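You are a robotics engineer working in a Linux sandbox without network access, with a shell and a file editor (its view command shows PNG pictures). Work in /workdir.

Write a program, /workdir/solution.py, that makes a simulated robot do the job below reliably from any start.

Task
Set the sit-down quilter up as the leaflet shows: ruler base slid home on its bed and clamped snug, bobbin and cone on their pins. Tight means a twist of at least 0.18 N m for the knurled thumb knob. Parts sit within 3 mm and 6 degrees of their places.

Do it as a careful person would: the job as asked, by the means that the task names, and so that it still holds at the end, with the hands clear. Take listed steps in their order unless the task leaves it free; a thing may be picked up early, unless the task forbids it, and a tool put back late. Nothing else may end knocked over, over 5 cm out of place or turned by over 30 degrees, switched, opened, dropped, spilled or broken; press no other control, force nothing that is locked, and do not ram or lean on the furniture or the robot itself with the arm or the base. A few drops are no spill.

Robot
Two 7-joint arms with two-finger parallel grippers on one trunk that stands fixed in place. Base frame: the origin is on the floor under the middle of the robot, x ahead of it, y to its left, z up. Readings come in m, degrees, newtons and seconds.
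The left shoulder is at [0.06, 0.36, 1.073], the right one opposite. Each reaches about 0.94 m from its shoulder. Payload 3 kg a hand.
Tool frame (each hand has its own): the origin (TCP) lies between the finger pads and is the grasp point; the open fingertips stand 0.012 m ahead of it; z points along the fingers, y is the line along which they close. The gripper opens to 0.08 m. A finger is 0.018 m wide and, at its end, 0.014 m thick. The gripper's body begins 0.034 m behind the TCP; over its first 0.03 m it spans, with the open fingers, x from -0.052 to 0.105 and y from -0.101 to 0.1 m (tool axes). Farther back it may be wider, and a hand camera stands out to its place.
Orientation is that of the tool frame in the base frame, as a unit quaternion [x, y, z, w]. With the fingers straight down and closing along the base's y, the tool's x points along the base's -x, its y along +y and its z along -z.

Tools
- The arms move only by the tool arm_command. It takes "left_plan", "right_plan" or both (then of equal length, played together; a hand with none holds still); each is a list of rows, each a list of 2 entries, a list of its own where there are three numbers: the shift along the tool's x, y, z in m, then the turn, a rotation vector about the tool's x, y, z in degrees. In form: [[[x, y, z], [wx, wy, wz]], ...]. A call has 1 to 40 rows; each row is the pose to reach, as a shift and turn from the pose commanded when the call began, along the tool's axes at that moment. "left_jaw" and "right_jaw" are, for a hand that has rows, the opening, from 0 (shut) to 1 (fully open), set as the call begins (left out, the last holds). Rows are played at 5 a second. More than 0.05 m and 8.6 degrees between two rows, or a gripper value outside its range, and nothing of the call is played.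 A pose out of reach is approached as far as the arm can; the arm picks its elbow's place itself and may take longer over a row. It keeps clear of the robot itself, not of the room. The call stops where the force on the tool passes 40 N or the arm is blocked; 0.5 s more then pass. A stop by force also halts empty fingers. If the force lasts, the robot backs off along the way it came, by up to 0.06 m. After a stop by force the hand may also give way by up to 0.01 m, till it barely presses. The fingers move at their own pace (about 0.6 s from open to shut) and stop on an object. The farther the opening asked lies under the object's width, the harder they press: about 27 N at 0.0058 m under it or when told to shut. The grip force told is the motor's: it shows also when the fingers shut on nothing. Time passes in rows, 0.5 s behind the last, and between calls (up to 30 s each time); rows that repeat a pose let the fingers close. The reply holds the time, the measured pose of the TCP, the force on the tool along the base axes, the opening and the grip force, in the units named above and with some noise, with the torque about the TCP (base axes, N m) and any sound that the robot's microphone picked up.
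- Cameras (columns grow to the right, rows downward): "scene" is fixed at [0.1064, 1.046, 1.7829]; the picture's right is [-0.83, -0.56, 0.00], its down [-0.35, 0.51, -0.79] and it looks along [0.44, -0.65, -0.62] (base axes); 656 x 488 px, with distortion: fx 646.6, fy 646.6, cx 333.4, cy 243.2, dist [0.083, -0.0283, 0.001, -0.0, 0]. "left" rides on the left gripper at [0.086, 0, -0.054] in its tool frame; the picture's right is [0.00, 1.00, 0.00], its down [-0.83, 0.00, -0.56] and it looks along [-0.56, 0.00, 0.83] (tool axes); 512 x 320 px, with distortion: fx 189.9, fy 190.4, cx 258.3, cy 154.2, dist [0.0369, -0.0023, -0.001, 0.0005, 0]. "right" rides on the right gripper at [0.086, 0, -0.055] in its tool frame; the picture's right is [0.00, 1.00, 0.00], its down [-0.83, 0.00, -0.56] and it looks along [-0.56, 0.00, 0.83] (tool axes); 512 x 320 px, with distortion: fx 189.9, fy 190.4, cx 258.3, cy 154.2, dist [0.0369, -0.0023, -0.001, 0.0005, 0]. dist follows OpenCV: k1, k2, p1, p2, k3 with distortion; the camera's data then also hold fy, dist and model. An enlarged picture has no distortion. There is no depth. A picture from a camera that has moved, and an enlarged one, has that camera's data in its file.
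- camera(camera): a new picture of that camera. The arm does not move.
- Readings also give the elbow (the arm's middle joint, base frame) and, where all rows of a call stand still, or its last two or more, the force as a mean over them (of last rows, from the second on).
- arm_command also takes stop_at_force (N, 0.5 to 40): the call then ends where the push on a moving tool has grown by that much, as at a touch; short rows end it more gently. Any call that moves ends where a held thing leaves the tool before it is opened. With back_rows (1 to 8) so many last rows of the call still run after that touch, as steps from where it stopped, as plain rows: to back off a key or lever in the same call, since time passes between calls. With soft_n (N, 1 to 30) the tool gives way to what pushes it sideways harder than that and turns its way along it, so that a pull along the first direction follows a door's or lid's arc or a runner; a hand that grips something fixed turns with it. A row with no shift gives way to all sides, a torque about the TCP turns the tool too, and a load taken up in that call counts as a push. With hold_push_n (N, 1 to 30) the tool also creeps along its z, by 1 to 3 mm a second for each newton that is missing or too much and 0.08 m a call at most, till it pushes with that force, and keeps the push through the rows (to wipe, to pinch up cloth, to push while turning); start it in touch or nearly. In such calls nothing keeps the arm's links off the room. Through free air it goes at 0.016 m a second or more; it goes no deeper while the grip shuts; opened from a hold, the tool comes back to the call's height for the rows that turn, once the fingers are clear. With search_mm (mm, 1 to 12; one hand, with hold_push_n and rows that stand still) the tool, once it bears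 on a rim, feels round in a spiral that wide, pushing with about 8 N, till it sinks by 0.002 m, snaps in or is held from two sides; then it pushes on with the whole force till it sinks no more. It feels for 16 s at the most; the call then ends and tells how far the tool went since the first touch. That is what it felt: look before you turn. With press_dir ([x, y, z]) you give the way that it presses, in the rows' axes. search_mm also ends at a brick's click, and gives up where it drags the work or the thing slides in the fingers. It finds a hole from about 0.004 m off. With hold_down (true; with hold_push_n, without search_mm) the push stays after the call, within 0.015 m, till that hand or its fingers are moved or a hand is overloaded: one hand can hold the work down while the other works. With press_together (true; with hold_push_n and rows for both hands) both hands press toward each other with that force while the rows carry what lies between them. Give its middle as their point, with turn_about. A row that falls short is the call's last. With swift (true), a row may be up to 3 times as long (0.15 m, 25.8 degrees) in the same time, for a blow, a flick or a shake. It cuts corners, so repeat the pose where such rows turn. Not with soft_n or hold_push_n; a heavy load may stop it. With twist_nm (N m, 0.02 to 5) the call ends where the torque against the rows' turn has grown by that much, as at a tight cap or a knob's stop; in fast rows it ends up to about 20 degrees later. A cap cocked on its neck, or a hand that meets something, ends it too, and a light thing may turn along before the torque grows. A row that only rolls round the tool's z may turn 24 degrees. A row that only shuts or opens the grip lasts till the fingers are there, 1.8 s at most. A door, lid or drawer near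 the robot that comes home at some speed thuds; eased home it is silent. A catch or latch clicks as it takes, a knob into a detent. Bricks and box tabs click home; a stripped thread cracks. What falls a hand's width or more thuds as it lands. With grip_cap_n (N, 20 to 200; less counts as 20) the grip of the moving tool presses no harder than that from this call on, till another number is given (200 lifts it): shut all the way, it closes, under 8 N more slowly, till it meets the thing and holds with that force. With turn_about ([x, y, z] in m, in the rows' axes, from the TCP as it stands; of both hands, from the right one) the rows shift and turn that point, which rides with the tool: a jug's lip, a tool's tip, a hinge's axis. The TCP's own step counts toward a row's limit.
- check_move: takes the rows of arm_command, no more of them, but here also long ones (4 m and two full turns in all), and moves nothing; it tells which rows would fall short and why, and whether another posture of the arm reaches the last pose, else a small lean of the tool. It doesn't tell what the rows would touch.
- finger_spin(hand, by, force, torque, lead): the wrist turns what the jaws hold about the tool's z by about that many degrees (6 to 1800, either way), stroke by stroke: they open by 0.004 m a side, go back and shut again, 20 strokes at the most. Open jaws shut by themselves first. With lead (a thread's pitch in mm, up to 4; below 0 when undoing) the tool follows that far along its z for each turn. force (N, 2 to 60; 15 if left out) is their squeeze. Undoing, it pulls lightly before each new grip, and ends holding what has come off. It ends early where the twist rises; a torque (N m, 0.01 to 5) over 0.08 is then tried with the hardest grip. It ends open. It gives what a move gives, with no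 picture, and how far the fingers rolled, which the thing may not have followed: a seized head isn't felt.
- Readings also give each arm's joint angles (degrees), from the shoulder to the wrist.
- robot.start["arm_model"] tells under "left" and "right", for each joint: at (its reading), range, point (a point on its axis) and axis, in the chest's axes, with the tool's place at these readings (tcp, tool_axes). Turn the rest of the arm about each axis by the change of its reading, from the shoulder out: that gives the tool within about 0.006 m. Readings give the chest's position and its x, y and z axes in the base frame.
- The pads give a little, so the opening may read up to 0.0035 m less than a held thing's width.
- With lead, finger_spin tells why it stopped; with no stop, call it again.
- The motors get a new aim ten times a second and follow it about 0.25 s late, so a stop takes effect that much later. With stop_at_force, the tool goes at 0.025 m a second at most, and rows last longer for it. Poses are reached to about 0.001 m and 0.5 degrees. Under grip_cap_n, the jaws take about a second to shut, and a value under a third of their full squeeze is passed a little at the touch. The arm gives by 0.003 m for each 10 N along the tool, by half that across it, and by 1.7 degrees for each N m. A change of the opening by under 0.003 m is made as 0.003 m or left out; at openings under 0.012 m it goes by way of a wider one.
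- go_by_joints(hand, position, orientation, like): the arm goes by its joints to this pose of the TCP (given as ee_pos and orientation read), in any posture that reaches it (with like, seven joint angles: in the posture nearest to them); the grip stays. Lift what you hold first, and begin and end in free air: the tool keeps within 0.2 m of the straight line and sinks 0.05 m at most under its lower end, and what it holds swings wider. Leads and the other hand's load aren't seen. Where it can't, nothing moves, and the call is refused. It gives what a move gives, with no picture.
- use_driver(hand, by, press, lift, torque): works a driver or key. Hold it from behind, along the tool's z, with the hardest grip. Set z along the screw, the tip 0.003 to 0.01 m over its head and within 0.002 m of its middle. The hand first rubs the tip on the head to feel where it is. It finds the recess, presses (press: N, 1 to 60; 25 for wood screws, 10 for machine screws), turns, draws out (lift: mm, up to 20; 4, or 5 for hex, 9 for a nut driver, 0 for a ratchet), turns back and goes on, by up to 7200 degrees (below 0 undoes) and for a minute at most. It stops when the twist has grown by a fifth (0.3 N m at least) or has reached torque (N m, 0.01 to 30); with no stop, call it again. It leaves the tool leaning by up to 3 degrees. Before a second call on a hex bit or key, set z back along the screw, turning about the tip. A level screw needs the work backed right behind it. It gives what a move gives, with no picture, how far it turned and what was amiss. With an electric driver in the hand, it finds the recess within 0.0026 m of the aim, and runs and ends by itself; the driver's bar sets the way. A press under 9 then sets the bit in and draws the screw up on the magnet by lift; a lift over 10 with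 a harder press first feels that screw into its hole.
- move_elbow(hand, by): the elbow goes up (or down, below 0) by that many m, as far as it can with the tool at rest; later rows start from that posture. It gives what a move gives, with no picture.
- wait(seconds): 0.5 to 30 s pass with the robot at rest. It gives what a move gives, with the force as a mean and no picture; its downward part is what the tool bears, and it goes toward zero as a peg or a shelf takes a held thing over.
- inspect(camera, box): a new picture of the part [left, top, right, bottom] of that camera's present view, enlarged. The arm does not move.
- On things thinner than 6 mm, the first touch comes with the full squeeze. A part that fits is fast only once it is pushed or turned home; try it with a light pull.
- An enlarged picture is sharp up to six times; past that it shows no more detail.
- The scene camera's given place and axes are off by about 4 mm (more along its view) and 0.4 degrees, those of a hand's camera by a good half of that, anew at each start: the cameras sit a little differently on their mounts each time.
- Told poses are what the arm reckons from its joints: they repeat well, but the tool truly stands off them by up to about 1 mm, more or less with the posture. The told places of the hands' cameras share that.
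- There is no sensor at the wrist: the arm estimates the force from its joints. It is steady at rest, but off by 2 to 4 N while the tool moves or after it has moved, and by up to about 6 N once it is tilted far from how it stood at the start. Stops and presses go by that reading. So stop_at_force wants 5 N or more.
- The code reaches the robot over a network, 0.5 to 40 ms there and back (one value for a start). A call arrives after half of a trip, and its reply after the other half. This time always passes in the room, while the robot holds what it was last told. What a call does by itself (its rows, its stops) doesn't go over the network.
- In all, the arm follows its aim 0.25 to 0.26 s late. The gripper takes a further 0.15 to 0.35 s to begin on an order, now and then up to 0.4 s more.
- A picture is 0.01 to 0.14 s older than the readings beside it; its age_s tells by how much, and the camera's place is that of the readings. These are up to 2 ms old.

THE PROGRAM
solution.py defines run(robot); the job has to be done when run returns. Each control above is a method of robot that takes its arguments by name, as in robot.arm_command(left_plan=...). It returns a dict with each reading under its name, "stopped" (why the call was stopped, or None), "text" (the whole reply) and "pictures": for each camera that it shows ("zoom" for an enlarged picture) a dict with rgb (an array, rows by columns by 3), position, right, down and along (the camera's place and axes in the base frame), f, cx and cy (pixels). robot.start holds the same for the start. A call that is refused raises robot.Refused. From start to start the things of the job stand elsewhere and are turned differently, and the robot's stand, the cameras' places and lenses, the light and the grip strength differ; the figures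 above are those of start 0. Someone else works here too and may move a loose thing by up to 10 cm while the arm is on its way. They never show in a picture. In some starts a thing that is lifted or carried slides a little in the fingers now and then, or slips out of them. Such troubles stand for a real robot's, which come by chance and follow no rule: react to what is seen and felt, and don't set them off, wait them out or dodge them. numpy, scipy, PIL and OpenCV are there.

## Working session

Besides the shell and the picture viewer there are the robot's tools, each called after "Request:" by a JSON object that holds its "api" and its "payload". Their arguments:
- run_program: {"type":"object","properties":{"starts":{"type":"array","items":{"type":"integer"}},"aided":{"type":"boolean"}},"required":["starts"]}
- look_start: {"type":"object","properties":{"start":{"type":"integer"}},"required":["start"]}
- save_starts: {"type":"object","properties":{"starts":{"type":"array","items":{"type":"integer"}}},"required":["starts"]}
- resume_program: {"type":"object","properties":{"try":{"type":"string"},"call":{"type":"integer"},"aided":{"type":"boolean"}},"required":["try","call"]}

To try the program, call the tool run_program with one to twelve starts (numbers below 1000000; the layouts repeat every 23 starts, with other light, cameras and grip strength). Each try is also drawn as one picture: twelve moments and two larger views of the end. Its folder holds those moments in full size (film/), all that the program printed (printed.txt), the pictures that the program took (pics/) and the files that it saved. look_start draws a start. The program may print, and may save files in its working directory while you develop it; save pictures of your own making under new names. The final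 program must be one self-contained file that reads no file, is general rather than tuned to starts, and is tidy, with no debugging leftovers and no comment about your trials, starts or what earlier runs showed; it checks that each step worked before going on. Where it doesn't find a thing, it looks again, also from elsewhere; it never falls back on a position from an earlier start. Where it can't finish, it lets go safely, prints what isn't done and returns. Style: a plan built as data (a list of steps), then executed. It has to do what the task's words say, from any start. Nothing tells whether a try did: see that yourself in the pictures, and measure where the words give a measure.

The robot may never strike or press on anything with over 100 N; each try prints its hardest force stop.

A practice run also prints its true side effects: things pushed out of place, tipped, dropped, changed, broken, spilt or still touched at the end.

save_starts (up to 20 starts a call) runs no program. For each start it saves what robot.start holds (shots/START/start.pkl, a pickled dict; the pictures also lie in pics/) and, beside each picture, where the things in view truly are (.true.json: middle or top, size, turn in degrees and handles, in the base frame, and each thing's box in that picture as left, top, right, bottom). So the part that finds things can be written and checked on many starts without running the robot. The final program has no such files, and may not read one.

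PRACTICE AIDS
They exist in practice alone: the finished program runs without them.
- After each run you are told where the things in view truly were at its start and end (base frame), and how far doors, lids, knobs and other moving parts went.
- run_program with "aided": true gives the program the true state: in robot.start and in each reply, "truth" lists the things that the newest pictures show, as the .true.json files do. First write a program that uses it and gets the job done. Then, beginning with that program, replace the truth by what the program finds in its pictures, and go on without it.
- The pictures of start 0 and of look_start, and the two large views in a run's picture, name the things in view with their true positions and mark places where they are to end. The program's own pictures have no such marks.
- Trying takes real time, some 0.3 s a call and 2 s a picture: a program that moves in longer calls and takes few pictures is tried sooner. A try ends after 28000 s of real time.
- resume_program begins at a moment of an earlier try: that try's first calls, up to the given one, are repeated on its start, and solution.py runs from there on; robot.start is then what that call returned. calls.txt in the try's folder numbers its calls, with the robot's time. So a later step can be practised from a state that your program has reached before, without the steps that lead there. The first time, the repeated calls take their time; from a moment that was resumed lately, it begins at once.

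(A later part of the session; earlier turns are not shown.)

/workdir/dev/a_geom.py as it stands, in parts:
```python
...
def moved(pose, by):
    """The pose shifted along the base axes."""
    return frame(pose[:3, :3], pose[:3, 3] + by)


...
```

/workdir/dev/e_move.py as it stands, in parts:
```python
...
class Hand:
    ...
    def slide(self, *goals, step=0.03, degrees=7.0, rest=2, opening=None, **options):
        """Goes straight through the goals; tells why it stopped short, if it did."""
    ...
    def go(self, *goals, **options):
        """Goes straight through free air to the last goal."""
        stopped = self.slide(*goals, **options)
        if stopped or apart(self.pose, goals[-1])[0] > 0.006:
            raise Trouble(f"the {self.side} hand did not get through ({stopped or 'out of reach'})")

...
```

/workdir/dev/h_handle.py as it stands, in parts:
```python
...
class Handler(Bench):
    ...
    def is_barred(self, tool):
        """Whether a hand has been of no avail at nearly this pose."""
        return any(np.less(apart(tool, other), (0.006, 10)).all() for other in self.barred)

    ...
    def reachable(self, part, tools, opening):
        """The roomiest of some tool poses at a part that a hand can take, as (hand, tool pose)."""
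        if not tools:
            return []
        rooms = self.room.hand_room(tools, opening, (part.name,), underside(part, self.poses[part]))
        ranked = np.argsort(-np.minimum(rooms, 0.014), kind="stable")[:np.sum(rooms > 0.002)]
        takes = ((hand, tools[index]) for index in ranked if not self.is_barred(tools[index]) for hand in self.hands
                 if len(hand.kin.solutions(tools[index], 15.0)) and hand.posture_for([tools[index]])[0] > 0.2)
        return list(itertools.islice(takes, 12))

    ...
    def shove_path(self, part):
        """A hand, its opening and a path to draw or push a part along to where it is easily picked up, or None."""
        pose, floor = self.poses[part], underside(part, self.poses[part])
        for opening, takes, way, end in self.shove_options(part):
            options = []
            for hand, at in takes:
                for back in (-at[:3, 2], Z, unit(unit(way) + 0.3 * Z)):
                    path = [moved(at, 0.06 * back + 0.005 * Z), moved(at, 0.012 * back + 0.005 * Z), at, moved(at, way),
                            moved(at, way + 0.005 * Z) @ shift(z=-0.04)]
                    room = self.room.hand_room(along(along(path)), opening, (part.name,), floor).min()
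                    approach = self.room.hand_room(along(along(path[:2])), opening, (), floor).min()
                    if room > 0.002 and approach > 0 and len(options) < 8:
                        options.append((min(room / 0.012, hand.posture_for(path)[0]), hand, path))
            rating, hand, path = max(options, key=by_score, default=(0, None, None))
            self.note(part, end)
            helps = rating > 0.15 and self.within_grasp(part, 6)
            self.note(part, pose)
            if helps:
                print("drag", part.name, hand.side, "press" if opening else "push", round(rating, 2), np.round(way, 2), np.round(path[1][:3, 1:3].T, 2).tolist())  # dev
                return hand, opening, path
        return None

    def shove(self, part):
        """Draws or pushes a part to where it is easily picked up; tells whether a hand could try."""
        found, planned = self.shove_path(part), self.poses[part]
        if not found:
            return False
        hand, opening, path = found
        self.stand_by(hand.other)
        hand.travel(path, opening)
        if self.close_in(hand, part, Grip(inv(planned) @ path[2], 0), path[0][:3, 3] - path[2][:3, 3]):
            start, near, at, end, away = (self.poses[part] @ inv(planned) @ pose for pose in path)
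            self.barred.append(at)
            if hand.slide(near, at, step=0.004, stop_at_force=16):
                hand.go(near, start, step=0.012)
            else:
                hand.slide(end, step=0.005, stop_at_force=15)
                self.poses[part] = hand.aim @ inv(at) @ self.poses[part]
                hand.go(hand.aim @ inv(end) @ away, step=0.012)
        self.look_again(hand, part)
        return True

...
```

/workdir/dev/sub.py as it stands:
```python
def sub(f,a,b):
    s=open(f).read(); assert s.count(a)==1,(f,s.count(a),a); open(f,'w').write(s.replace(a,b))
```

```bash
cd /workdir/dev; cat k_job.py; cat g_bench.py
```

```text
# ---------------------------------------------------------------- the job

# For each pin: the seat under it, its length and its outlines.
PIN_OF = {BOBBIN: (BOBBIN_SEAT, BOBBIN_PIN_LENGTH, BOBBIN_PIN), CONE: (CONE_SEAT, CONE_PIN_LENGTH, CONE_PIN)}
# Where parts may wait (the machine's frame), and how they are set down there.
BESIDE_MACHINE = grid((-0.2, -0.02, 0.02), (-0.55, -0.45, 0.02), (0, 0, 1))
BEFORE_MACHINE = grid((-0.22, -0.12, 0.02), (-0.2, 0.02, 0.02), (0, 0, 1))
BEYOND_BED = grid((-0.17, -0.11, 0.03), (0.16, 0.33, 0.04), (0, 0, 1))
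PARKED = {CONE: UPRIGHT, BOBBIN: UPRIGHT, WASHER: UPRIGHT,
          KNOB: [turn(Z, yaw) @ KNOB_LYING for yaw in (0, -35, 35, -70, 70)],
          JAW: [on_plane(0, 0, JAW_THICK, yaw) for yaw in (-90, -130, -50, 90)]}
STOOD_UP = [turn(Z, yaw) @ JAW_STANDING for yaw in (0, -30, 180, -150, -60, -120)]
WORK_SPACE = Block((-0.4, -0.3, 0.04), (0.15, 0.45, 0.3))


class Job(ClampFitter):
    """The steps of the leaflet, and the moving of parts that stand in their way."""

    def use(self, part):
        """The grips and the goal with which a part is fitted."""
        if part in FITTINGS:
            return FITTINGS[part].grips, [self.stud_goal(part)]
        seat, length, _ = PIN_OF[part]
        return CARRY_GRIPS[part], [Goal(self.machine @ shift(*seat), (length + 0.015) * Z, ("pins",))]

    def fitting_cost(self, part, pose):
        """What it takes to fit a part from a pose once the base is on; infinite if it would be in the way there."""
        if self.poses[BASE][2, 2] < 0 and WORK_SPACE.distance(apply(self.on_machine(pose), part.corners)).min() < 0:
            return np.inf
        poses, things = dict(self.poses), dict(self.room.things)
        self.note(BASE, self.on_bed(HOME))
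        self.note(part, pose)
        move = self.plan(part, *self.use(part))
        self.poses, self.room.things = poses, things
        return move.cost if move else np.inf

    def free_spots(self, part):
        """The part's own spot and others on the table, well apart from each other, the clearest and nearest first."""
        pose = self.poses[part]
        points = apply(self.machine, np.vstack([BESIDE_MACHINE, BEFORE_MACHINE, BEYOND_BED]))
        if self.poses[BASE][2, 2] < 0:
            points = points[:-len(BEYOND_BED)]
        room = self.room.clearance(points[:, None] + 0.01 * Z, part.radius, (part.name, "table"))
        costs = 8 * np.maximum(0.06 - room, 0) + 0.5 * norm(points - pose[:3, 3], axis=1)
        stays = norm(lean_of(part, pose)) < 1 and part.centre(pose)[0] > self.room.table_front + 0.05
        spots = [vec(*part.centre(pose)[:2], underside(part, pose))] if stays and len(PARKED[part]) > 1 else []
        for index in np.argsort(costs):
            if room[index] > 0.015 and all(norm(points[index] - spot) > 0.05 for spot in spots):
                spots.append(points[index])
        return spots[:10]

    def parking_goals(self, part):
        """Poses at the spot from where a part, first moved there, is fitted most easily."""
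        face_down = part is JAW and self.poses[JAW][2, 2] < -0.5
        choices = []
        for spot in self.free_spots(part):
            poses = [frame(self.machine[:3, :3], spot) @ rest for rest in (STOOD_UP if face_down else PARKED[part])]
            goals = [Goal(pose, cost=self.fitting_cost(part, pose)) for pose in poses
                     if self.room.clearance(apply(pose, part.corners), 0, (part.name,), spot[2] + 0.001) > 0.004]
            goals = [goal for goal in goals if goal.cost < np.inf]
            move = self.plan(part, CARRY_GRIPS[part], goals) if goals else None
            if move:
                choices.append((move.cost, goals))
                print("park", part.name, np.round(apply(inv(self.machine), spot), 2), round(move.cost, 2))  # dev
            if len(choices) == 3 or move and move.cost < 2:
                break
        return min(choices, key=by_score, default=(0, []))[1]

    def make_handy(self, part):
        """Moves a part, if need be, to a spot from where it can be fitted; tells whether it lies at one."""
        self.locate(part)
        for _ in range(7):
            if self.fitting_cost(part, self.poses[part]) < np.inf:
                return True
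            parked = self.within_grasp(part) and self.relocate(part, CARRY_GRIPS[part], self.parking_goals(part))
            if not parked and not self.shove(part):
                break
        return False

    def clear_the_way(self):
        """Moves the tall parts out of the work space, and others from where the base would shut them in."""
        for part in (CONE, KNOB, BOBBIN, JAW, WASHER):
            if not self.make_handy(part) and part in (CONE, KNOB):
                raise Trouble(f"the {part.name} cannot be moved out of the way")

    def mount(self, part):
        """Looks at the stud or pin with the empty hand, then brings the part and puts it on."""
        if self.fell_into_place(part):
            return
        self.locate(part)
        for _ in range(4):
            move = self.plan(part, *self.use(part)) or self.make_handy(part) and self.plan(part, *self.use(part))
            if not move:
                raise Trouble(f"no hand can bring the {part.name} to its place")
            hand, pose = move.hand, move.put[1] @ inv(move.grip.pose)
            self.stand_by(hand.other)
            hand.travel(move.put, move.grip.opening, move.postures[-1])
            holder = self.sight_rods(hand) if part in FITTINGS else self.sight_pin(hand, part)
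            if self.bring(part, move):
                return (self.push_on if part in FITTINGS else self.lower_on)(hand, pose, holder)
        raise Trouble(f"the {part.name} could not be gripped")

    def fell_into_place(self, part):
        """Whether a part that went missing over its pin sits on it."""
        if part not in PIN_OF or part.name in self.room.things:
            return False
        place = self.machine @ shift(*PIN_OF[part][0])
        hand = min(self.hands, key=lambda hand: norm(hand.pose[:3, 3] - place[:3, 3]))
        if norm((self.poses[part] - place)[:2, 3]) > 0.03 or not self.seen_at(hand, part, place):
            return False
        self.note(part, place)
        return True

    def sight_pin(self, hand, part):
        seat, length, outlines = PIN_OF[part]
        return self.sight(hand, outlines, self.machine, [seat, seat + length * Z], "pins")

    def lower_on(self, hand, pose, machine):
        """Lowers the held part over its pin; where it lands on the pin's tip, feels for the bore."""
        part, start = hand.part, hand.aim
        seat, length, _ = PIN_OF[part]
        for _ in range(3):
            place = frame(pose[:3, :3], apply(machine, seat))
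            goal = place @ inv(hand.seat)
            hand.go(moved(goal, (length + 0.004) * Z), step=0.008)
            hand.settle(hand.aim)
            hand.slide(moved(goal, -0.0006 * Z), step=0.002, stop_at_force=8)
            if hand.holding and hand.pose[2, 3] > goal[2, 3] + 0.004:
                hand.send([hand.aim] * 10, hold_push_n=8, search_mm=5, press_dir=(-hand.aim[2, :3]).tolist())
            print("   lowered", (hand.load[:3, 3] - place[:3, 3]) * 1000)  # dev
            if not hand.holding or hand.pose[2, 3] < goal[2, 3] + 0.004:
                self.release(hand, pose)
                return self.confirm(hand, part, place)
            hand.go(moved(hand.aim, (start[2, 3] - hand.aim[2, 3]) * Z), start, step=0.008)
            machine = self.sight_pin(hand, part)
            self.check_hold(hand)
        raise Trouble(f"the {part.name} does not go on to its pin")

    def stand_clear(self):
        for hand in self.hands:
            self.stand_by(hand)


PLAN = [
    ("find the machine and its parts", Job.take_stock),
    ("clear the way", Job.clear_the_way),
    ("put the ruler base on the bed", Job.put_base_on),
    ("slide the ruler base home", Job.push_home),
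    ("put the clamp jaw on its rods", Job.mount, JAW),
    ("put the washer on the stud", Job.mount, WASHER),
    ("put the knob on the stud", Job.mount, KNOB),
    ("tighten the knob", Job.tighten),
    ("set the clamp jaw straight", Job.square_jaw),
    ("see that the ruler base is still home", Job.keep_home),
    ("put the bobbin on its pin", Job.mount, BOBBIN),
    ("put the cone on its pin", Job.mount, CONE),
    ("take the hands clear", Job.stand_clear),
]
TRIES = 6


def attempt(job, action, *arguments):
    """Carries out an action; gives what went wrong, or None."""
    try:
        action(job, *arguments)
    except Trouble as trouble:
        print("TROUBLE", trouble)  # dev
        return trouble
    return None


def run(robot):
    job, trouble = Job(robot), None
    for number, (name, *step) in enumerate(PLAN):
        print("STEP", name); save(job, f"step{number}")  # dev
        for _ in range(TRIES):
            trouble = trouble and attempt(job, Job.recover) or attempt(job, *step)
            if not trouble:
                break
        else:
            attempt(job, Job.recover)
            attempt(job, Job.stand_clear)
            print(f"Stopped: {trouble}. Not done: {'; '.join(name for name, *_ in PLAN[number:])}.")
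            return
    print("The quilter is set up.")


# ---------------------------------------------------------------- the bench: what lies where

DOWN = aimed((0, 0, 0), -Z, -X)
# Where a camera stands and what it looks at to search the table (the machine's frame).
VANTAGES = [((-0.27, 0.02, 0.36), (-0.13, 0.02, 0)), ((-0.27, -0.42, 0.36), (-0.1, -0.42, 0)),
            ((0.04, 0.16, 0.34), (0.07, -0.04, 0)), ((0.04, -0.54, 0.34), (0.07, -0.36, 0)),
            ((-0.2, 0.26, 0.38), (-0.05, 0.26, 0)), ((-0.27, -0.16, 0.2), (-0.05, -0.14, 0)),
            ((0.11, -0.2, 0.47), (0.11, -0.18, 0))]

# Ways round the machine's ends, before its bed and past its pins.
DETOURS = [[(0.08, -0.52, 0), (-0.15, -0.52, 0)], [(0.04, 0.19, 0), (-0.18, 0.17, 0)], [(-0.19, -0.1, 0)],
           [(-0.105, -0.25, 0), (-0.105, -0.41, 0)], [(-0.19, -0.22, 0), (-0.19, -0.41, 0)]]


class Bench:
    """The two hands, the machine and the loose things as they were last seen."""

    def __init__(self, robot):
        self.room, readings = Room(), dict(robot.start)
        self.hands = self.left, self.right = [Hand(robot, side, self.room, readings) for side in ("left", "right")]
        self.left.other, self.right.other = self.right, self.left
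        self.machine, self.table_front = None, None
        self.poses, self.views, self.ratings, self.doubted, self.barred = {}, [], {}, set(), []

    def note(self, part, pose):
        self.poses[part] = pose
        self.room.things[part.name] = [block.at(pose) for block in part.blocks]

    def forget(self, part):
        self.room.things.pop(part.name, None)
        self.ratings.clear()

    def locate(self, part):
        if part.name not in self.room.things:
            self.find(part)

    def hiders(self, *skip):
        return self.room.blocks(("table", "stand", "risers", "parts board", "guess") + skip)

    def on_machine(self, pose):
        return inv(self.machine) @ pose

    def nearest_hands(self, point):
        return sorted(self.hands, key=lambda hand: norm(hand.kin.shoulder[:3, 3] - point))

    def stand_by(self, hand):
        rest = moved(DOWN, (0.45, 0.52 * hand.kin.outward, 1.14))
        if apart(hand.pose, rest)[0] > 0.05:
            hand.travel([rest], WIDE_OPEN)

    def face(self, hand, point, eyes):
        """Brings a hand's camera to the first of the places from where it can well look at the point."""
        options = []
        for rank, eye in enumerate(eyes):
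            for roll in (0, 35, -35, 70, -70, 110, -110, 180):
                tool = aimed(eye, point - eye, np.cross(X + Z, point - eye)) @ turn(Z, roll) @ inv(NOMINAL_MOUNT)
                options.append((tool, 0.05 * rank + abs(roll) / 900))
        tool = hand.best_pose(options)
        if tool is not None:
            hand.travel([tool], WIDE_OPEN)
        return tool is not None

    def find_machine(self):
        """Looks down on the table from both sides and finds the machine and the table's edge."""
        for x, middle in ((0.62, 0.03), (0.68, 0.2), (0.68, -0.15)):
            for hand in self.nearest_hands(vec(0, middle * 10, 1)):
                hand.travel([moved(DOWN, (x, middle + 0.25 * hand.kin.outward, 1.14))], WIDE_OPEN)
                if hand.mount is NOMINAL_MOUNT:
                    hand.calibrate()
            self.views = self.left.panorama() + self.right.panorama()
            rests = [on_plane(x + 0.18, middle + 0.12, TABLE, yaw) for yaw in range(-12, 13, 3)]
            _, pose = scan([FOOT, NEEDLE_PLATE], self.views[::3], rests,
                           grid((-0.15, 0.15, 0.008), (-0.28, 0.25, 0.008), (0, 0, 1)), 0.006)
            pose, share = fit([FOOT, NEEDLE_PLATE, *CONE_PIN], pose, self.views, level(0.02, 0, 4), 0.008)
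            if share > 0.45:
                self.place_machine(pose)
                edge, _ = fit([TABLE_EDGE], pose, self.views, vec(0.02, 0, 0, 0, 0, 0), 0.012)
                self.table_front = TABLE_FRONT + self.on_machine(edge)[0, 3]
                self.room.table_front = edge[0, 3] + TABLE_FRONT
                return self.find_leaflet()
        raise Trouble("the machine is not in sight")

    def place_machine(self, pose):
        self.machine = pose
        self.room.things["machine"] = [block.at(pose) for block in MACHINE_BLOCKS]
        self.room.things["pins"] = [block.at(pose) for block in PINS]
        self.room.things["table"] = [block.at(pose) for block in (TABLE_TOP, TABLE_FRAME)]
        self.room.things["regulator"] = [block.at(pose) for block in REGULATOR]
        self.room.detours = [list(apply(pose, points)) for points in DETOURS]

    def find_leaflet(self):
        views, hiders = self.views[:1], self.hiders("leaflet")
        rests = [self.machine @ on_plane(0.15, 0.15, 0, yaw) for yaw in range(-26, 27, 2)]
        _, pose = scan(LEAFLET_MARKS, views, rests, grid((-0.09, 0.06, 0.006), (-0.1, 0.12, 0.006), (0, 0, 1)), 0.005, hiders)
        pose, share = fit(LEAFLET_MARKS, pose, views, level(0.01, 0, 3), 0.008, hiders)
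        print("  leaflet", round(share, 2), self.on_machine(pose)[:2, 3], round(yaw_of(pose)))  # dev
        self.room.things["leaflet"] = [LEAFLET.at(pose) if share > 0.45 else LEAFLET_ROOM.at(self.machine)]
        return pose  # dev

    def could_rest(self, part, pose):
        """Whether a part would lie on something at a pose, and not within it."""
        middle, bottom = part.centre(pose), underside(part, pose)
        lower = self.room.supports(middle, NAMES, -0.002)
        return (all(block.distance(middle) > 0 for block in self.hiders(part.name))
                and (part in (BASE, BOARD) or max(lower, default=TABLE) < bottom + 0.003))

    def match(self, part, views, spot):
        """The part's best pose near the spot, as (certainty, pose). Only a part that was seen before may have toppled."""
        heights = [TABLE] if part in (BASE, BOARD) else self.room.supports(spot, NAMES, 0.015)
        hiders, best = self.hiders(part.name), (0.0, None)
        stances = part.stances if part in self.poses else part.stances[:1]
        for view, stance, height in itertools.product(sharpest(views, spot, hiders), stances, heights):
            certainty, pose = match(part, stance, view, spot, height, hiders)
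            print("    match", part.name, np.round(spot, 3), height, round(certainty, 2))  # dev
            if certainty > best[0] and self.could_rest(part, pose):
                best = certainty, pose
        return best

    def examine(self, part, guess):
        """Looks closely from two sides at a part that may lean on something; gives (certainty, pose), or None."""
        point, hiders, views = part.centre(guess), self.hiders(part.name), []
        eyes = [point - 0.19 * (self.machine @ turn(Z, yaw) @ turn(Y, rise))[:3, 0]
                for rise in (58, 38, 22) for yaw in (-45, 45, 0, -90, 90)]
        eyes = [eye for eye in eyes if not any(block.hides(eye, point) for block in hiders)]
        self.room.things["guess"] = [block.at(guess) for block in part.blocks]
        for hand in self.nearest_hands(point):
            while eyes and len(views) < 2:
                self.stand_by(hand.other)
                if not self.face(hand, point, eyes):
                    break
                views.append(hand.look(point, 1.5 * part.radius + 0.02))
                eyes = [eye for eye in eyes if norm(eye - views[-1].eye) > 0.1]
        del self.room.things["guess"]
        return match_freely(part, views, point, hiders) if len(views) == 2 else None

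    def search(self, part, views, hand=None):
        """Notes the part where the views show it; a hand's camera, if given, enlarges each likely spot."""
        xs, ys = np.meshgrid(np.arange(-0.26, 0.17, 0.004), np.arange(-0.6, 0.44, 0.004))
        spots = apply(self.machine, np.stack([xs, ys, 0 * xs + 0.006 + part.centre(part.stances[0][0])[2]], -1))
        likely = likely_spots(part, views, spots, self.hiders(part.name), 5)
        if part is BASE:
            likely = list(spots[-35:60:-35, 12:-20:32].reshape(-1, 3))
        if part is KNOB and BOARD in self.poses and KNOB not in self.poses:
            likely = [apply(self.poses[BOARD] @ KNOB_PLACE, 0.028 * Z)] + likely
        may_lean, best = hand and part in self.poses and part not in (BASE, BOARD), (0.0, None)
        for spot in ([part.centre(self.poses[part])] if part in self.poses else []) + likely:
            seen = self.match(part, [hand.look(spot, 3 * part.radius)] if hand and part is not BASE else views, spot)
            best = max(best, seen, key=by_score)
            if best[0] > (0.82 if may_lean else part.sure):
                break
        if may_lean and 0.25 < best[0] <= 0.82:
            best = self.examine(part, best[1]) or best
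            print("  examined", part.name, round(best[0], 2), np.round(part.centre(best[1]), 3), round(norm(lean_of(part, best[1]))), round(underside(part, best[1]) - TABLE, 4))  # dev
        if best[0] > part.sure:
            self.note(part, best[1])
        return best[0] > part.sure

    def find(self, part):
        """Looks for a part from one vantage after another, those near its last place first."""
        self.forget(part)
        vantages = [apply(self.machine, pair) for pair in VANTAGES]
        if part in self.poses:
            vantages.sort(key=lambda pair: norm(pair[1] - self.poses[part][:3, 3]))
        for eye, point in vantages:
            eyes = [eye + offset for offset in (0 * X, 0.05 * Z, -0.05 * X, 0.1 * Z - 0.08 * X)]
            for hand in self.nearest_hands(eye):
                self.stand_by(hand.other)
                if self.face(hand, point, eyes):
                    if self.search(part, [hand.look(point, 1), hand.look(point, 0.15)], hand):
                        return
                    break
        raise Trouble(f"the {part.name} is not to be seen")

    def take_stock(self):
        """Finds the machine and every loose thing."""
        self.find_machine()
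        if not self.search(BOARD, self.views):
            self.find(BOARD)
        self.room.things["risers"] = [block.at(self.poses[BOARD]) for block in RISERS]
        for part in [part for part in (JAW, BASE, CONE, WASHER, KNOB, BOBBIN) if not self.search(part, self.views)]:
            self.find(part)
```

```bash
cd /workdir/dev; cat tr.sh; cat z9.py; cat x0.py; cat mk.sh; W=150 ./tr.sh 058_start49 | tail -40
```

```text
#!/bin/bash
# tr.sh [dir] : trace without the plain moves, runs of plans, poor matches, strokes
d=${1:-$(ls -d /workdir/runs/*_start* | tail -1)}; grep -E -v "^\[|^SAVED|torque grew" $d/trace.txt | awk '
function flush(){ if(n)print p" (x"n")"; n=0; if(m)print "    ("m" poor matches)"; m=0; if(f!="")print "   feel"f; f=""; if(s!="")print "   strokes "s; s=""}
/^plan/{p=$0;n++;next} /^ +match/{if($NF<0.4){m++;next}} /^ +feel/{f=f" "$3; next} /^ +stroke/{s=s $3; next} {flush(); print} END{flush()}' | cut -c1-${W:-150}; grep -E 'STOP|REFUSED' $d/trace.txt | grep -v twist_nm | sed -E 's/ M\[.*STOP stopped/ /' | cut -c1-170
PLAN=PLAN[:2]
import pickle
def viewpose(point,az,el,dist,roll=0):
    d=turn(Z,az)[:3,:3]@vec(np.cos(np.radians(el)),0,-np.sin(np.radians(el)))
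    return aimed(point-dist*d,d,turn(Z,az)[:3,:3]@Y)@turn(Z,roll)@inv(NOMINAL_MOUNT)
def up(P,h): return moved(P,h*Z)
def scenezoom(J,point,r):
    p=J.left.robot.start['pictures']['scene']; d=point-p['position']
    u=p['cx']+p['f']*(d@p['right'])/(d@p['along']); v=p['cy']+p['f']*(d@p['down'])/(d@p['along']); w=p['f']*r/(d@p['along'])
    J.left.call('inspect',camera='scene',box=[int(max(0,u-1.34*w)),int(max(0,v-w)),int(min(655,u+1.34*w)),int(min(487,v+w))])
def save(J,name='state'):
    r=J.left.robot
    extra={k:v for k,v in J.__dict__.items() if k not in('room','hands','left','right','poses','views','ratings','doubted','barred')}
    pickle.dump(dict(start=r.start,room={k:[(b.half,b.corner,b.pose) for b in v] for k,v in J.room.things.items()},front=J.room.table_front,extra=extra,poses={p.name:P for p,P in J.poses.items()},
        hands=[dict(mount=h.mount,aim=h.aim,seat=h.seat,trail=h.trail[-40:],width=h.width,part=h.part and h.part.name) for h in J.hands]),open(name+'.pkl','wb'))
    print('SAVED',name,'at call',r.n)
def restore(robot,cls,path):
    S=pickle.load(open(f'/workdir/runs/{path}.pkl','rb')); now=dict(robot.start); robot.start=S['start']
    J=cls(robot); J.left.readings.update(now); J.room.things={k:[Block(-h,h,c,p) for h,c,p in v] for k,v in S['room'].items()}; J.room.table_front=S['front']; J.__dict__.update(S['extra'])
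    names={p.name:p for p in LOOSE+[BOARD]}
    J.poses={names[k]:v for k,v in S['poses'].items()}
    for h,d in zip(J.hands,S['hands']): h.__dict__.update(d); h.part=names.get(d['part'])
    return J
def roll_of(J,hand,tag):
    B=J.poses[BASE]; P=J.on_stud(JAW,B,0.039); hid=[b.at(B) for b in PLATE_BLOCKS]
    v=hand.look(JAW.centre(P),0.06); s=P
    for k in range(2): s,sh=fit(JAW.features,s,[v],level(0.004,0.003,3,8),0.005,hid)
    print('ROLL',tag,round(sh,2),(s[:3,3]-P[:3,3])*1000,rotation_to(P,s))
#!/bin/bash
cd /workdir/dev; cat [a-z]_*.py "$@" logrob.py > ../solution.py; python3 -m py_compile ../solution.pygrep: 058_start49/trace.txt: No such file or directory
grep: 058_start49/trace.txt: No such file or directory
```

```bash
cd /workdir/dev; W=170 ./tr.sh ../runs/058_start49 | tail -30; grep -E "^\[" ../runs/058_start49/trace.txt | tail -32 | cut -c1-200; cat logrob.py
```

```text
    match knob [0.641 0.046 0.768] 0.748 0.72
    (41 poor matches)
    match bobbin [0.851 0.055 0.751] 0.74 1.0
STEP clear the way
plan cone right 1.06 6 [[0.0, 0.0, -1.0], [0.0, 0.0, -1.0]] (x2)
park cone [-0.16 -0.49  0.  ] 1.06
plan cone right 1.06 6 [[0.0, 0.0, -1.0], [0.0, 0.0, -1.0]] (x1)
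  close cone 0.89 0.87 [ 0.0005  0.0002 -0.0001]
  close cone 0.89 0.86 [ 0.0002 -0.0001 -0.0002]
  hold cone 0.90 [-0.1  0.1 -0. ] [-0.1 -0.1 -0. ] 0.90 [-0.3  0.2 -0.1] [-0.1  0.3 -0. ]
  hold cone 0.89 [-0.1 -0.2 -0. ] [ 0.1 -0.1 -0. ] 0.89 [-0.4 -0.3  0.1] [ 0.1  0.2 -0. ]
  confirm cone 0.88 0.85 [-0.4  1.2 -0.4] [ 0.1 -0.3 -0.2]
plan knob left 1.51 1 [[0.81, 0.47, -0.34], [-0.28, -0.2, -0.94]] (x12)
park knob [-0.22 -0.16  0.  ] 1.51
plan knob left 1.51 1 [[0.81, 0.47, -0.34], [-0.28, -0.2, -0.94]] (x1)
  close knob 0.83 0.85 [ 0.0015 -0.0014  0.001 ]
  close knob 0.82 0.88 [-0.0001  0.      0.0003]
  hold knob 0.80 [-0.1 -0.1 -0.1] [-0. -0. -0.] 0.73 [ 1.1 -0.2  0.8] [ 0.   3.5 -0. ]
  hold knob 0.44 [-0.   0.1 -0.1] [ 0. -0.  0.] 0.68 [-0.   0.2 -0.5] [-0.  -0.2  0. ]
  confirm knob 0.87 0.64 [ 1.2 -0.3  0.7] [-0.2  1.6 -0.1]
plan knob right 0.69 1 [[0.56, 0.39, -0.73], [0.68, -0.0, -0.73]] (x1)
drag bobbin left press 0.56 [0.   0.08 0.  ] [[-0.93, -0.3, -0.21], [0.37, -0.77, -0.52]]
  close bobbin 0.98 1.0 [ 0.0007 -0.0002  0.0005]
  close bobbin 0.99 1.0 [-0.      0.0002  0.0004]
       ["stopped in row 8 (left hand): the force on the tool changed by as much as was asked; the commanded pose now lies on the row's line, as far along as the tool got"
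    match bobbin [0.854 0.052 0.746] 0.74 0.98
plan washer left 1.0 6 [[0.41, -0.23, -0.88], [0.88, -0.13, -0.45]] (x2)
    (1 poor matches)
The quilter is set up.
[117] arm l10 t135 [0.8781,0.0743,0.7722] F[0.5,1.2,-1.5]  in row 8 (left hand): the force on the tool changed by as much as was asked; the commanded pose now lies on the
[80] go_ l0 t88 [0.5961,0.2145,0.8339] F[-0.1,3.3,1.7] M[-0.49,0.17,-0.13] g0.0295/0.0 q[78,45,-53,123,-19,36,-54]  
[81] go_ l0 t90 [0.5824,0.0126,0.8901] F[1.2,4.0,-2.2] M[-0.31,-0.26,-0.2] g0.0295/0.2 q[109,68,-69,120,-22,25,-67]  
[82] go_ l0 t91 [0.5821,0.0134,0.8098] F[-0.2,3.3,-1.6] M[-0.27,-0.01,-0.32] g0.0295/0.0 q[105,76,-63,115,-22,24,-60]  
[83] arm l3 t92 [0.5821,0.0132,0.8097] F[-0.16,3.74,-1.28] M[-0.27,-0.02,-0.33] g0.0295/0.0 q[105,76,-63,115,-22,24,-60] {'left_jaw': 0.375} 
[85] arm l4 t93 [0.6147,0.0302,0.797] F[-0.25,3.24,-2.15] M[-0.4,-0.05,-0.24] g0.0295/0.1 q[100,80,-63,112,-21,21,-61]  
[87] arm l6 t96 [0.6399,0.0448,0.7869] F[-0.68,3.05,-1.89] M[-0.56,-0.06,-0.33] g0.0295/0.1 q[96,82,-63,109,-21,19,-60] {'stop_at_force': 12} 
[88] arm l6 t98 [0.6398,0.0448,0.787] F[-0.7,3.09,-1.7] M[-0.55,-0.04,-0.31] g0.0144/36.2 q[96,82,-63,109,-21,19,-60] {'left_jaw': 0.0} 
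[89] arm l5 t99 [0.6404,0.0449,0.8026] F[1.71,3.05,-4.15] M[-0.19,-0.04,0.0] g0.0144/35.8 q[97,80,-64,111,-22,19,-61]  
[91] go_ l0 t100 [0.6401,0.0448,0.8034] F[1.5,3.4,-4.1] M[-0.23,0.01,-0.02] g0.0144/35.8 q[98,82,-65,111,-16,18,-65]  
[92] go_ l0 t101 [0.6305,0.0329,0.804] F[0.1,2.3,-2.1] M[-0.34,0.14,-0.18] g0.0144/36.1 q[93,70,-59,112,-10,17,-78]  
[93] go_ l0 t102 [0.6207,0.0205,0.8031] F[0.7,1.4,-1.2] M[-0.4,0.26,0.0] g0.0144/35.6 q[87,60,-52,112,-4,19,-90]  
[94] go_ l0 t104 [0.6112,0.0081,0.8035] F[0.5,0.4,-0.3] M[-0.27,0.28,-0.07] g0.0144/36.0 q[80,52,-45,110,8,23,-105]  
[95] go_ l0 t104 [0.6019,-0.0043,0.8031] F[-1.8,1.4,1.0] M[-0.49,-0.17,-0.08] g0.0144/35.7 q[70,46,-35,108,12,29,-113]  
[96] go_ l0 t106 [0.5919,-0.0174,0.8038] F[-0.4,0.6,0.3] M[-0.3,0.08,0.02] g0.0144/36.2 q[63,44,-28,104,23,37,-124]  
[97] go_ l0 t106 [0.5827,-0.0289,0.8042] F[-0.6,-0.8,0.1] M[0.08,0.0,-0.02] g0.0144/36.1 q[58,44,-25,99,33,47,-131]  
[98] go_ l0 t108 [0.5734,-0.0413,0.8039] F[-0.2,-1.3,-0.8] M[-0.23,0.08,-0.05] g0.0144/36.1 q[47,44,-16,95,37,56,-135]  
[99] go_ l0 t108 [0.5737,-0.0421,0.771] F[-1.2,-1.4,-0.1] M[-0.01,-0.04,-0.08] g0.0144/35.9 q[53,50,-22,93,44,56,-139]  
[100] arm l3 t110 [0.5732,-0.041,0.7705] F[-0.56,-1.03,-0.29] M[-0.12,0.05,-0.14] g0.0144/35.8 q[53,50,-22,93,44,56,-139]  
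[102] arm l4 t111 [0.573,-0.0412,0.7623] F[-0.32,-1.47,1.01] M[-0.06,0.07,-0.14] g0.0144/35.9 q[52,50,-21,92,44,55,-139] {'stop_at_force': 18} 
[103] arm l9 t113 [0.5732,-0.0412,0.7562] F[-0.57,-0.87,4.82] M[-0.12,0.15,-0.06] g0.0144/36.5 q[52,51,-21,92,45,55,-139] {'stop_at_force': 8} 
[104] arm l6 t115 [0.5729,-0.0413,0.7549] F[0.28,-0.61,3.33] M[-0.1,0.09,-0.04] g0.0263/0.0 q[52,51,-21,92,45,55,-140] {'left_jaw': 0.33} 
[105] arm l6 t117 [0.5837,-0.0332,0.7923] F[0.06,-0.94,0.54] M[-0.01,0.16,-0.11] g0.0263/0.0 q[51,48,-22,92,42,58,-138]  
[107] go_ l0 t120 [0.5707,-0.1713,0.9648] F[0.5,0.0,-1.1] M[-0.08,0.14,-0.12] g0.0263/0.0 q[48,36,-10,86,44,57,-106]  
[108] go_ l0 t122 [0.5156,-0.2586,1.1766] F[0.5,-1.9,-1.4] M[-0.18,0.14,-0.01] g0.0263/0.1 q[50,26,-5,79,50,58,-76]  
[109] go_ l0 t124 [0.414,-0.2832,1.3981] F[1.4,-2.2,-3.5] M[-0.37,0.05,-0.14] g0.0263/0.0 q[48,15,7,72,52,58,-44]  
[110] go_ l0 t126 [0.7801,-0.1109,1.26] F[2.5,0.5,-2.9] M[-0.51,-0.12,-0.01] g0.0263/0.1 q[23,39,10,56,54,43,-13]  
[111] go_ l0 t127 [0.9828,0.2801,1.0763] F[0.9,-0.1,-4.6] M[-0.36,-0.4,0.13] g0.0263/0.1 q[-1,64,10,40,59,30,16]  
[112] go_ l0 t130 [0.8772,0.1246,0.7899] F[-0.7,0.3,0.0] M[-0.23,-0.1,0.17] g0.0263/0.1 q[3,74,15,53,64,39,57]  
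[113] arm l3 t131 [0.8772,0.1246,0.7899] F[-0.65,0.16,0.01] M[-0.22,-0.09,0.16] g0.0403/0.0 q[3,74,15,53,64,39,57] {'left_jaw': 0.5} 
[115] arm l4 t132 [0.878,0.0929,0.7784] F[0.75,0.21,-1.57] M[-0.47,-0.22,-0.1] g0.0403/0.0 q[6,79,15,46,63,38,60]  
[117] arm l10 t135 [0.8781,0.0743,0.7722] F[0.5,1.2,-1.5] M[-0.25,-0.03,-0.06] g0.0403/0.0 q[9,83,15,41,62,38,62] {'stop_at_force': 16} STOP stopped in row 8 (left hand): the force on the tool changed
[118] arm l7 t137 [0.8776,0.1232,0.7921] F[0.83,-0.71,-1.27] M[-0.42,0.07,-0.14] g0.0403/0.0 q[3,74,16,53,64,38,57]  


# ---- development harness
import pickle as _pk
BUDGET=globals().get("BUDGET",1400)
class _Log:
    def __init__(s,robot):
        s._r=robot; s.start=robot.start; s.Refused=robot.Refused; s._f=open('log.pkl','wb'); _pk.dump(('start',{},robot.start),s._f); s._f.flush(); s.n=0
    def __getattr__(s,name):
        fn=getattr(s._r,name)
        def call(**k):
            s.n+=1
            if s.n>BUDGET: raise RuntimeError('call budget spent')
            try: r=fn(**k)
            except s.Refused as e:
                print(f'[{s.n}] {name} REFUSED {e}'); raise
            _pk.dump((name,k,dict(r)),s._f); s._f.flush()
            if name not in('inspect','camera','check_move'):
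                for h in ('left','right'):
                    if h+'_plan' in k or k.get('hand')==h or (name=='wait' and h=='left'):
                        o={a:(round(b,3) if isinstance(b,float) else b) for a,b in k.items() if not a.endswith('_plan') and a not in('position','orientation','like','hand','press_dir')}
                        print(f"[{s.n}] {name[:3]} {h[0]}{len(k.get(h+'_plan',[]))} t{r['t']:.0f} {r[h+'_ee_pos']} F{r.get(h+'_mean force',r[h+'_force'])} M{r[h+'_wrist_torque']} g{r[h+'_finger_gap']}/{r[h+'_grasp_force']} q{[round(x) for x in r[h+'_joint angles']]} {o or ''} {'STOP '+str(r['stopped']) if r['stopped'] else ''}".replace(', ',','))
                extra=[l for l in r['text'].split('\n') if not l.startswith(('t:','left_','right_','chest')) and 'joints allow a turn' not in l and 'stops so far' not in l]
                if extra: print('      ',extra)
            return r
        return call
_run=run
def run(robot):
    np.set_printoptions(precision=4,suppress=True,linewidth=160)
    import contextlib,traceback,time
    t0=time.process_time()
    with open('trace.txt','w',buffering=1) as f, contextlib.redirect_stdout(f):
        try: _run(_Log(robot))
        except Exception: traceback.print_exc(file=f)
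    print('cpu %.0f'%(time.process_time()-t0), open('trace.txt').read().strip().split('\n')[-1][:200])
```

```bash
cd /workdir/dev; cat > /tmp/e.py <<'EOF'
from sub import sub
sub('h_handle.py','''        ranked = np.argsort(-np.minimum(rooms, 0.014), kind="stable")[:np.sum(rooms > 0.002)]
        takes = ((hand, tools[index]) for index in ranked if not self.is_barred(tools[index]) for hand in self.hands
''','''        ranked = sorted(np.flatnonzero(rooms > 0.002), key=lambda i: self.is_barred(tools[i]) - min(rooms[i], 0.014))
        takes = ((hand, tools[index]) for index in ranked for hand in self.hands
''')
sub('h_handle.py','''                    path = [moved(at, 0.06 * back + 0.005 * Z), moved(at, 0.012 * back + 0.005 * Z), at, moved(at, way),
''','''                    path = [moved(at, 0.06 * back + 0.008 * Z), moved(at, 0.008 * Z), at, moved(at, way),
''')
sub('h_handle.py','''            if hand.slide(near, at, step=0.004, stop_at_force=16):
                hand.go(near, start, step=0.012)
''','''            if hand.slide(near, step=0.006, stop_at_force=16) or hand.slide(at, step=0.002, stop_at_force=26):
                hand.go(near, start, step=0.012)
''')
sub('k_job.py','for _ in range(7):\n            if self.fitting_cost','for _ in range(9):\n            if self.fitting_cost')
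EOF
PYTHONPATH=. python3 /tmp/e.py; cat t84.py; grep -n "def by_score\|def apart" -A6 a_geom.py
```

```text
import sys; args=sys.argv[1:]; src=open('sim.py').read(); exec(src[:src.index("if __name__")])
for key in args:
    R,J=make(key); R.step=0
    for p in (CONE,KNOB): J.forget(p)
    t=time.time(); f=J.shove_path(BOBBIN); print(key,f and (f[0].side,np.round(J.poses[BOBBIN][:3,3]-f[2][1][:3,3],4)),'%.0fs'%(time.time()-t),flush=True)
81:def apart(a, b):
82-    return norm(a[:3, 3] - b[:3, 3]), norm(rotation_to(a, b))
83-
84-
85-def between(a, b, step, degrees):
86-    """Poses on the straight way from a to b, without a."""
87-    way, spin = b[:3, 3] - a[:3, 3], rotation_to(a, b)
```

```bash
cd /workdir/dev; timeout 500 python3 t84.py 3 7 8 10 2>&1 | tail -20; cat a_geom.py | sed -n 1,108p
```

```text
drag bobbin left press 0.28 [0.   0.08 0.  ] [[-0.94, -0.25, -0.21], [0.33, -0.79, -0.52]]
3 ('left', array([-0.0246, -0.0142, -0.0361])) 3s
drag bobbin left press 1.0 [0.   0.04 0.  ] [[0.7, -0.7, -0.14], [0.46, 0.59, -0.66]]
7 ('left', array([ 0.0237, -0.0168, -0.0349])) 2s
drag bobbin right press 1.0 [0.01 0.04 0.  ] [[-0.15, 0.98, 0.14], [0.44, 0.19, -0.87]]
8 ('right', array([ 0.0057, -0.0281, -0.035 ])) 1s
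drag bobbin right press 0.37 [-0.   -0.08  0.  ] [[0.97, -0.21, 0.14], [0.25, 0.71, -0.66]]
10 ('right', array([-0.027 ,  0.0108, -0.0349])) 5s
"""Set up the sit-down quilter: ruler base, clamp jaw, washer, knob, bobbin, cone."""
import collections
import functools
import heapq
import itertools
import operator

import cv2
import numpy as np
from scipy import ndimage
from scipy.spatial.transform import Rotation

# ---------------------------------------------------------------- geometry

X, Y, Z = np.eye(3)
inv = np.linalg.inv
norm = np.linalg.norm
by_score = operator.itemgetter(0)


def vec(*values):
    return np.array(values, float)


def unit(v):
    v = np.asarray(v, float)
    return v / norm(v, axis=-1, keepdims=True)


def frame(rotation=np.eye(3), origin=(0, 0, 0)):
    pose = np.eye(4)
    pose[:3, :3], pose[:3, 3] = rotation, origin
    return pose


def shift(x=0.0, y=0.0, z=0.0):
    return frame(origin=(x, y, z))


def turn(axis, degrees):
    return frame(cv2.Rodrigues(np.radians(degrees) * np.asarray(axis, float))[0])


def on_plane(x, y, z, yaw=0.0):
    return shift(x, y, z) @ turn(Z, yaw)


def aimed(origin, z_axis, x_hint):
    """The frame at origin with the given z axis and its x axis toward x_hint."""
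    z_axis = unit(z_axis)
    x_axis = unit(x_hint - z_axis * (z_axis @ x_hint))
    return frame(np.c_[x_axis, np.cross(z_axis, x_axis), z_axis], origin)


def moved(pose, by):
    """The pose shifted along the base axes."""
    return frame(pose[:3, :3], pose[:3, 3] + by)


def apply(pose, points):
    return np.asarray(points, float) @ pose[:3, :3].T + pose[:3, 3]


def yaw_of(pose):
    return np.degrees(np.arctan2(pose[1, 0], pose[0, 0]))


def wrap(degrees):
    return (degrees + 180.0) % 360.0 - 180.0


def angle_between(a, b):
    return np.degrees(np.arccos(np.clip(unit(a) @ unit(b), -1, 1)))


def rotation_to(a, b):
    """Rotation vector (degrees, in a's axes) that takes pose a to pose b."""
    return np.degrees(cv2.Rodrigues(a[:3, :3].T @ b[:3, :3])[0][:, 0])


def apart(a, b):
    return norm(a[:3, 3] - b[:3, 3]), norm(rotation_to(a, b))


def between(a, b, step, degrees):
    """Poses on the straight way from a to b, without a."""
    way, spin = b[:3, 3] - a[:3, 3], rotation_to(a, b)
    count = int(max(1, np.ceil(norm(way) / step), np.ceil(norm(spin) / degrees)))
    return [moved(a @ turn(spin, i / count), way * i / count) for i in range(1, count + 1)]


def swept(a, b, points, turning, long_way):
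    """Poses through the points that turn about the vertical and lean over from a to b.

    turning tells between which shares of the way they do so.
    """
    x, y, z, w = Rotation.from_matrix(b[:3, :3] @ a[:3, :3].T).as_quat()
    yaw = wrap(2 * np.degrees(np.arctan2(z, w)))
    yaw -= 360 * np.sign(yaw) * long_way
    lean = rotation_to(a, turn(Z, -yaw) @ b)
    lengths = np.r_[0, np.cumsum(norm(np.diff(points, axis=0), axis=1) + 1e-9)]
    knots = np.array([(0, 0), (turning[0], 0), (turning[1], 1), (1, 1)])
    steps = np.diff(knots, axis=0) * (lengths[-1] / 0.05, np.hypot(yaw, norm(lean)) / 15)
    marks = np.r_[0, np.cumsum(np.ceil(steps.max(1)) + 1e-9)]
    shares = np.transpose([np.interp(np.arange(marks[-1]), marks, knot) for knot in knots.T])
    return [frame((turn(Z, k * yaw) @ a @ turn(lean, k))[:3, :3],
                  [np.interp(share * lengths[-1], lengths, axis) for axis in np.transpose(points)])
            for share, k in shares]
```

```bash
cd /workdir/dev; ./mk.sh x0.py z9.py
```

```text
(no output)
```

Request:
{"api": "run_program", "payload": {"starts": [26,49,72,95,33], "aided": true}}

```text
start 26: the program ran to its end; ended at 121 s after 106 calls; force stops 0; side effects: none; picture: runs/059_start26/film.png
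truly, at the start (base frame, m): slotted ruler base middle [0.764, 0.395, 0.783], turned 86.0 degrees; clamp jaw middle [0.606, 0.16, 0.761], turned -72.0 degrees; thrust washer middle [0.626, 0.096, 0.758], turned -72.0 degrees; quilting thread cone middle [0.616, -0.08, 0.79], turned -76.0 degrees; knurled thumb knob middle [0.642, 0.046, 0.772], turned -72.0 degrees; small ribbed board middle [0.623, 0.107, 0.75], turned -72.0 degrees
truly, at the end (base frame, m): slotted ruler base middle [0.764, 0.395, 0.783], turned 86.0 degrees; clamp jaw middle [0.606, 0.16, 0.761], turned -72.0 degrees; thrust washer middle [0.626, 0.096, 0.758], turned -72.0 degrees; quilting thread cone middle [0.619, -0.38, 0.79], turned -75.0 degrees; knurled thumb knob middle [0.561, -0.051, 0.754], turned -55.0 degrees; small ribbed board middle [0.623, 0.107, 0.75], turned -72.0 degrees; black plug middle [0.608, -0.558, 0.747], turned 90.0 degrees; black plug middle [0.608, -0.642, 0.747], turned 90.0 degrees
cpu 31 The quilter is set up.

start 49: the program ran to its end; ended at 128 s after 107 calls; force stops 0; side effects: none; picture: runs/059_start49/film.png
truly, at the start (base frame, m): slotted ruler base middle [0.764, 0.395, 0.783], turned 86.0 degrees; clamp jaw middle [0.606, 0.16, 0.761], turned -72.0 degrees; thrust washer middle [0.626, 0.096, 0.758], turned -72.0 degrees; brass bobbin middle [0.854, 0.052, 0.745], turned 144.0 degrees; quilting thread cone middle [0.616, -0.08, 0.79], turned -76.0 degrees; knurled thumb knob middle [0.642, 0.046, 0.772], turned -72.0 degrees
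truly, at the end (base frame, m): slotted ruler base middle [0.764, 0.395, 0.783], turned 86.0 degrees; clamp jaw middle [0.606, 0.16, 0.761], turned -72.0 degrees; thrust washer middle [0.626, 0.096, 0.758], turned -72.0 degrees; brass bobbin middle [0.854, 0.052, 0.745], turned 144.0 degrees; quilting thread cone middle [0.618, -0.381, 0.79], turned -76.0 degrees; knurled thumb knob middle [0.561, -0.048, 0.754], turned -53.0 degrees; small ribbed board middle [0.623, 0.107, 0.75], turned -72.0 degrees; black plug middle [0.608, -0.558, 0.747], turned 90.0 degrees; black plug middle [0.608, -0.642, 0.747], turned 90.0 degrees
cpu 33 The quilter is set up.

start 72: the program ran to its end; ended at 231 s after 188 calls; force stops 0; side effects: none; picture: runs/059_start72/film.png
truly, at the start (base frame, m): slotted ruler base middle [0.764, 0.395, 0.783], turned 86.0 degrees; clamp jaw middle [0.606, 0.16, 0.761], turned -72.0 degrees; thrust washer middle [0.626, 0.096, 0.758], turned -72.0 degrees; brass bobbin middle [0.854, 0.052, 0.745], turned 144.0 degrees; quilting thread cone middle [0.616, -0.08, 0.79], turned -76.0 degrees; knurled thumb knob middle [0.642, 0.046, 0.772], turned -72.0 degrees
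truly, at the end (base frame, m): slotted ruler base middle [0.764, 0.395, 0.783], turned 86.0 degrees; clamp jaw middle [0.606, 0.16, 0.761], turned -72.0 degrees; thrust washer middle [0.626, 0.096, 0.758], turned -72.0 degrees; brass bobbin middle [0.854, 0.051, 0.745], turned 145.0 degrees; quilting thread cone middle [0.617, -0.353, 0.79], turned -76.0 degrees; knurled thumb knob middle [0.564, -0.051, 0.754], turned -55.0 degrees; leaflet middle [1.044, 0.3, 0.873], turned -97.0 degrees; small ribbed board middle [0.623, 0.107, 0.75], turned -72.0 degrees; black plug middle [0.608, -0.558, 0.747], turned 90.0 degrees; black plug middle [0.608, -0.642, 0.747], turned 90.0 degrees
cpu 55 The quilter is set up.

start 95: the program ran to its end; ended at 335 s after 257 calls; force stops 0; side effects: none; picture: runs/059_start95/film.png
truly, at the start (base frame, m): slotted ruler base middle [0.764, 0.395, 0.783], turned 86.0 degrees; clamp jaw middle [0.606, 0.16, 0.761], turned -72.0 degrees; thrust washer middle [0.626, 0.096, 0.758], turned -72.0 degrees; brass bobbin middle [0.854, 0.052, 0.745], turned 144.0 degrees; quilting thread cone middle [0.616, -0.08, 0.79], turned -76.0 degrees; knurled thumb knob middle [0.642, 0.046, 0.772], turned -72.0 degrees
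truly, at the end (base frame, m): slotted ruler base middle [0.679, 0.427, 0.783], turned 83.0 degrees; clamp jaw middle [0.606, 0.16, 0.761], turned -72.0 degrees; thrust washer middle [0.626, 0.096, 0.758], turned -72.0 degrees; brass bobbin middle [0.559, 0.026, 0.745], turned -154.0 degrees; quilting thread cone middle [0.619, -0.382, 0.79], turned -76.0 degrees; knurled thumb knob middle [0.558, -0.054, 0.754], turned -54.0 degrees; small ribbed board middle [0.623, 0.107, 0.75], turned -72.0 degrees; black plug middle [0.608, -0.558, 0.747], turned 90.0 degrees; black plug middle [0.608, -0.642, 0.747], turned 90.0 degrees
cpu 113 The quilter is set up.

start 33: the program ran to its end; ended at 229 s after 173 calls; force stops 0; side effects: none; picture: runs/059_start33/film.png
truly, at the start (base frame, m): slotted ruler base middle [0.675, 0.417, 0.783], turned 116.0 degrees; clamp jaw middle [0.668, 0.215, 0.761], turned -88.0 degrees; thrust washer middle [0.67, 0.148, 0.758], turned -88.0 degrees; brass bobbin middle [0.859, -0.22, 0.745], turned -133.0 degrees; quilting thread cone middle [0.688, -0.04, 0.79], turned 42.0 degrees; knurled thumb knob middle [0.672, 0.096, 0.772], turned -88.0 degrees
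truly, at the end (base frame, m): slotted ruler base middle [0.694, 0.483, 0.783], turned 116.0 degrees; clamp jaw middle [0.559, 0.157, 0.745], turned -90.0 degrees; thrust washer middle [0.67, 0.148, 0.758], turned -88.0 degrees; brass bobbin middle [0.858, -0.296, 0.745], turned -130.0 degrees; quilting thread cone middle [0.68, -0.333, 0.79], turned 36.0 degrees; knurled thumb knob middle [0.563, 0.019, 0.754], turned -56.0 degrees; small ribbed board middle [0.67, 0.16, 0.75], turned -88.0 degrees; black plug middle [0.608, -0.508, 0.747], turned 90.0 degrees; leaflet middle [0.995, 0.272, 0.873], turned -76.0 degrees; black plug middle [0.608, -0.592, 0.747], turned 90.0 degrees; yellow plug middle [0.606, -0.658, 0.747], turned 90.0 degrees
cpu 41 The quilter is set up.
```

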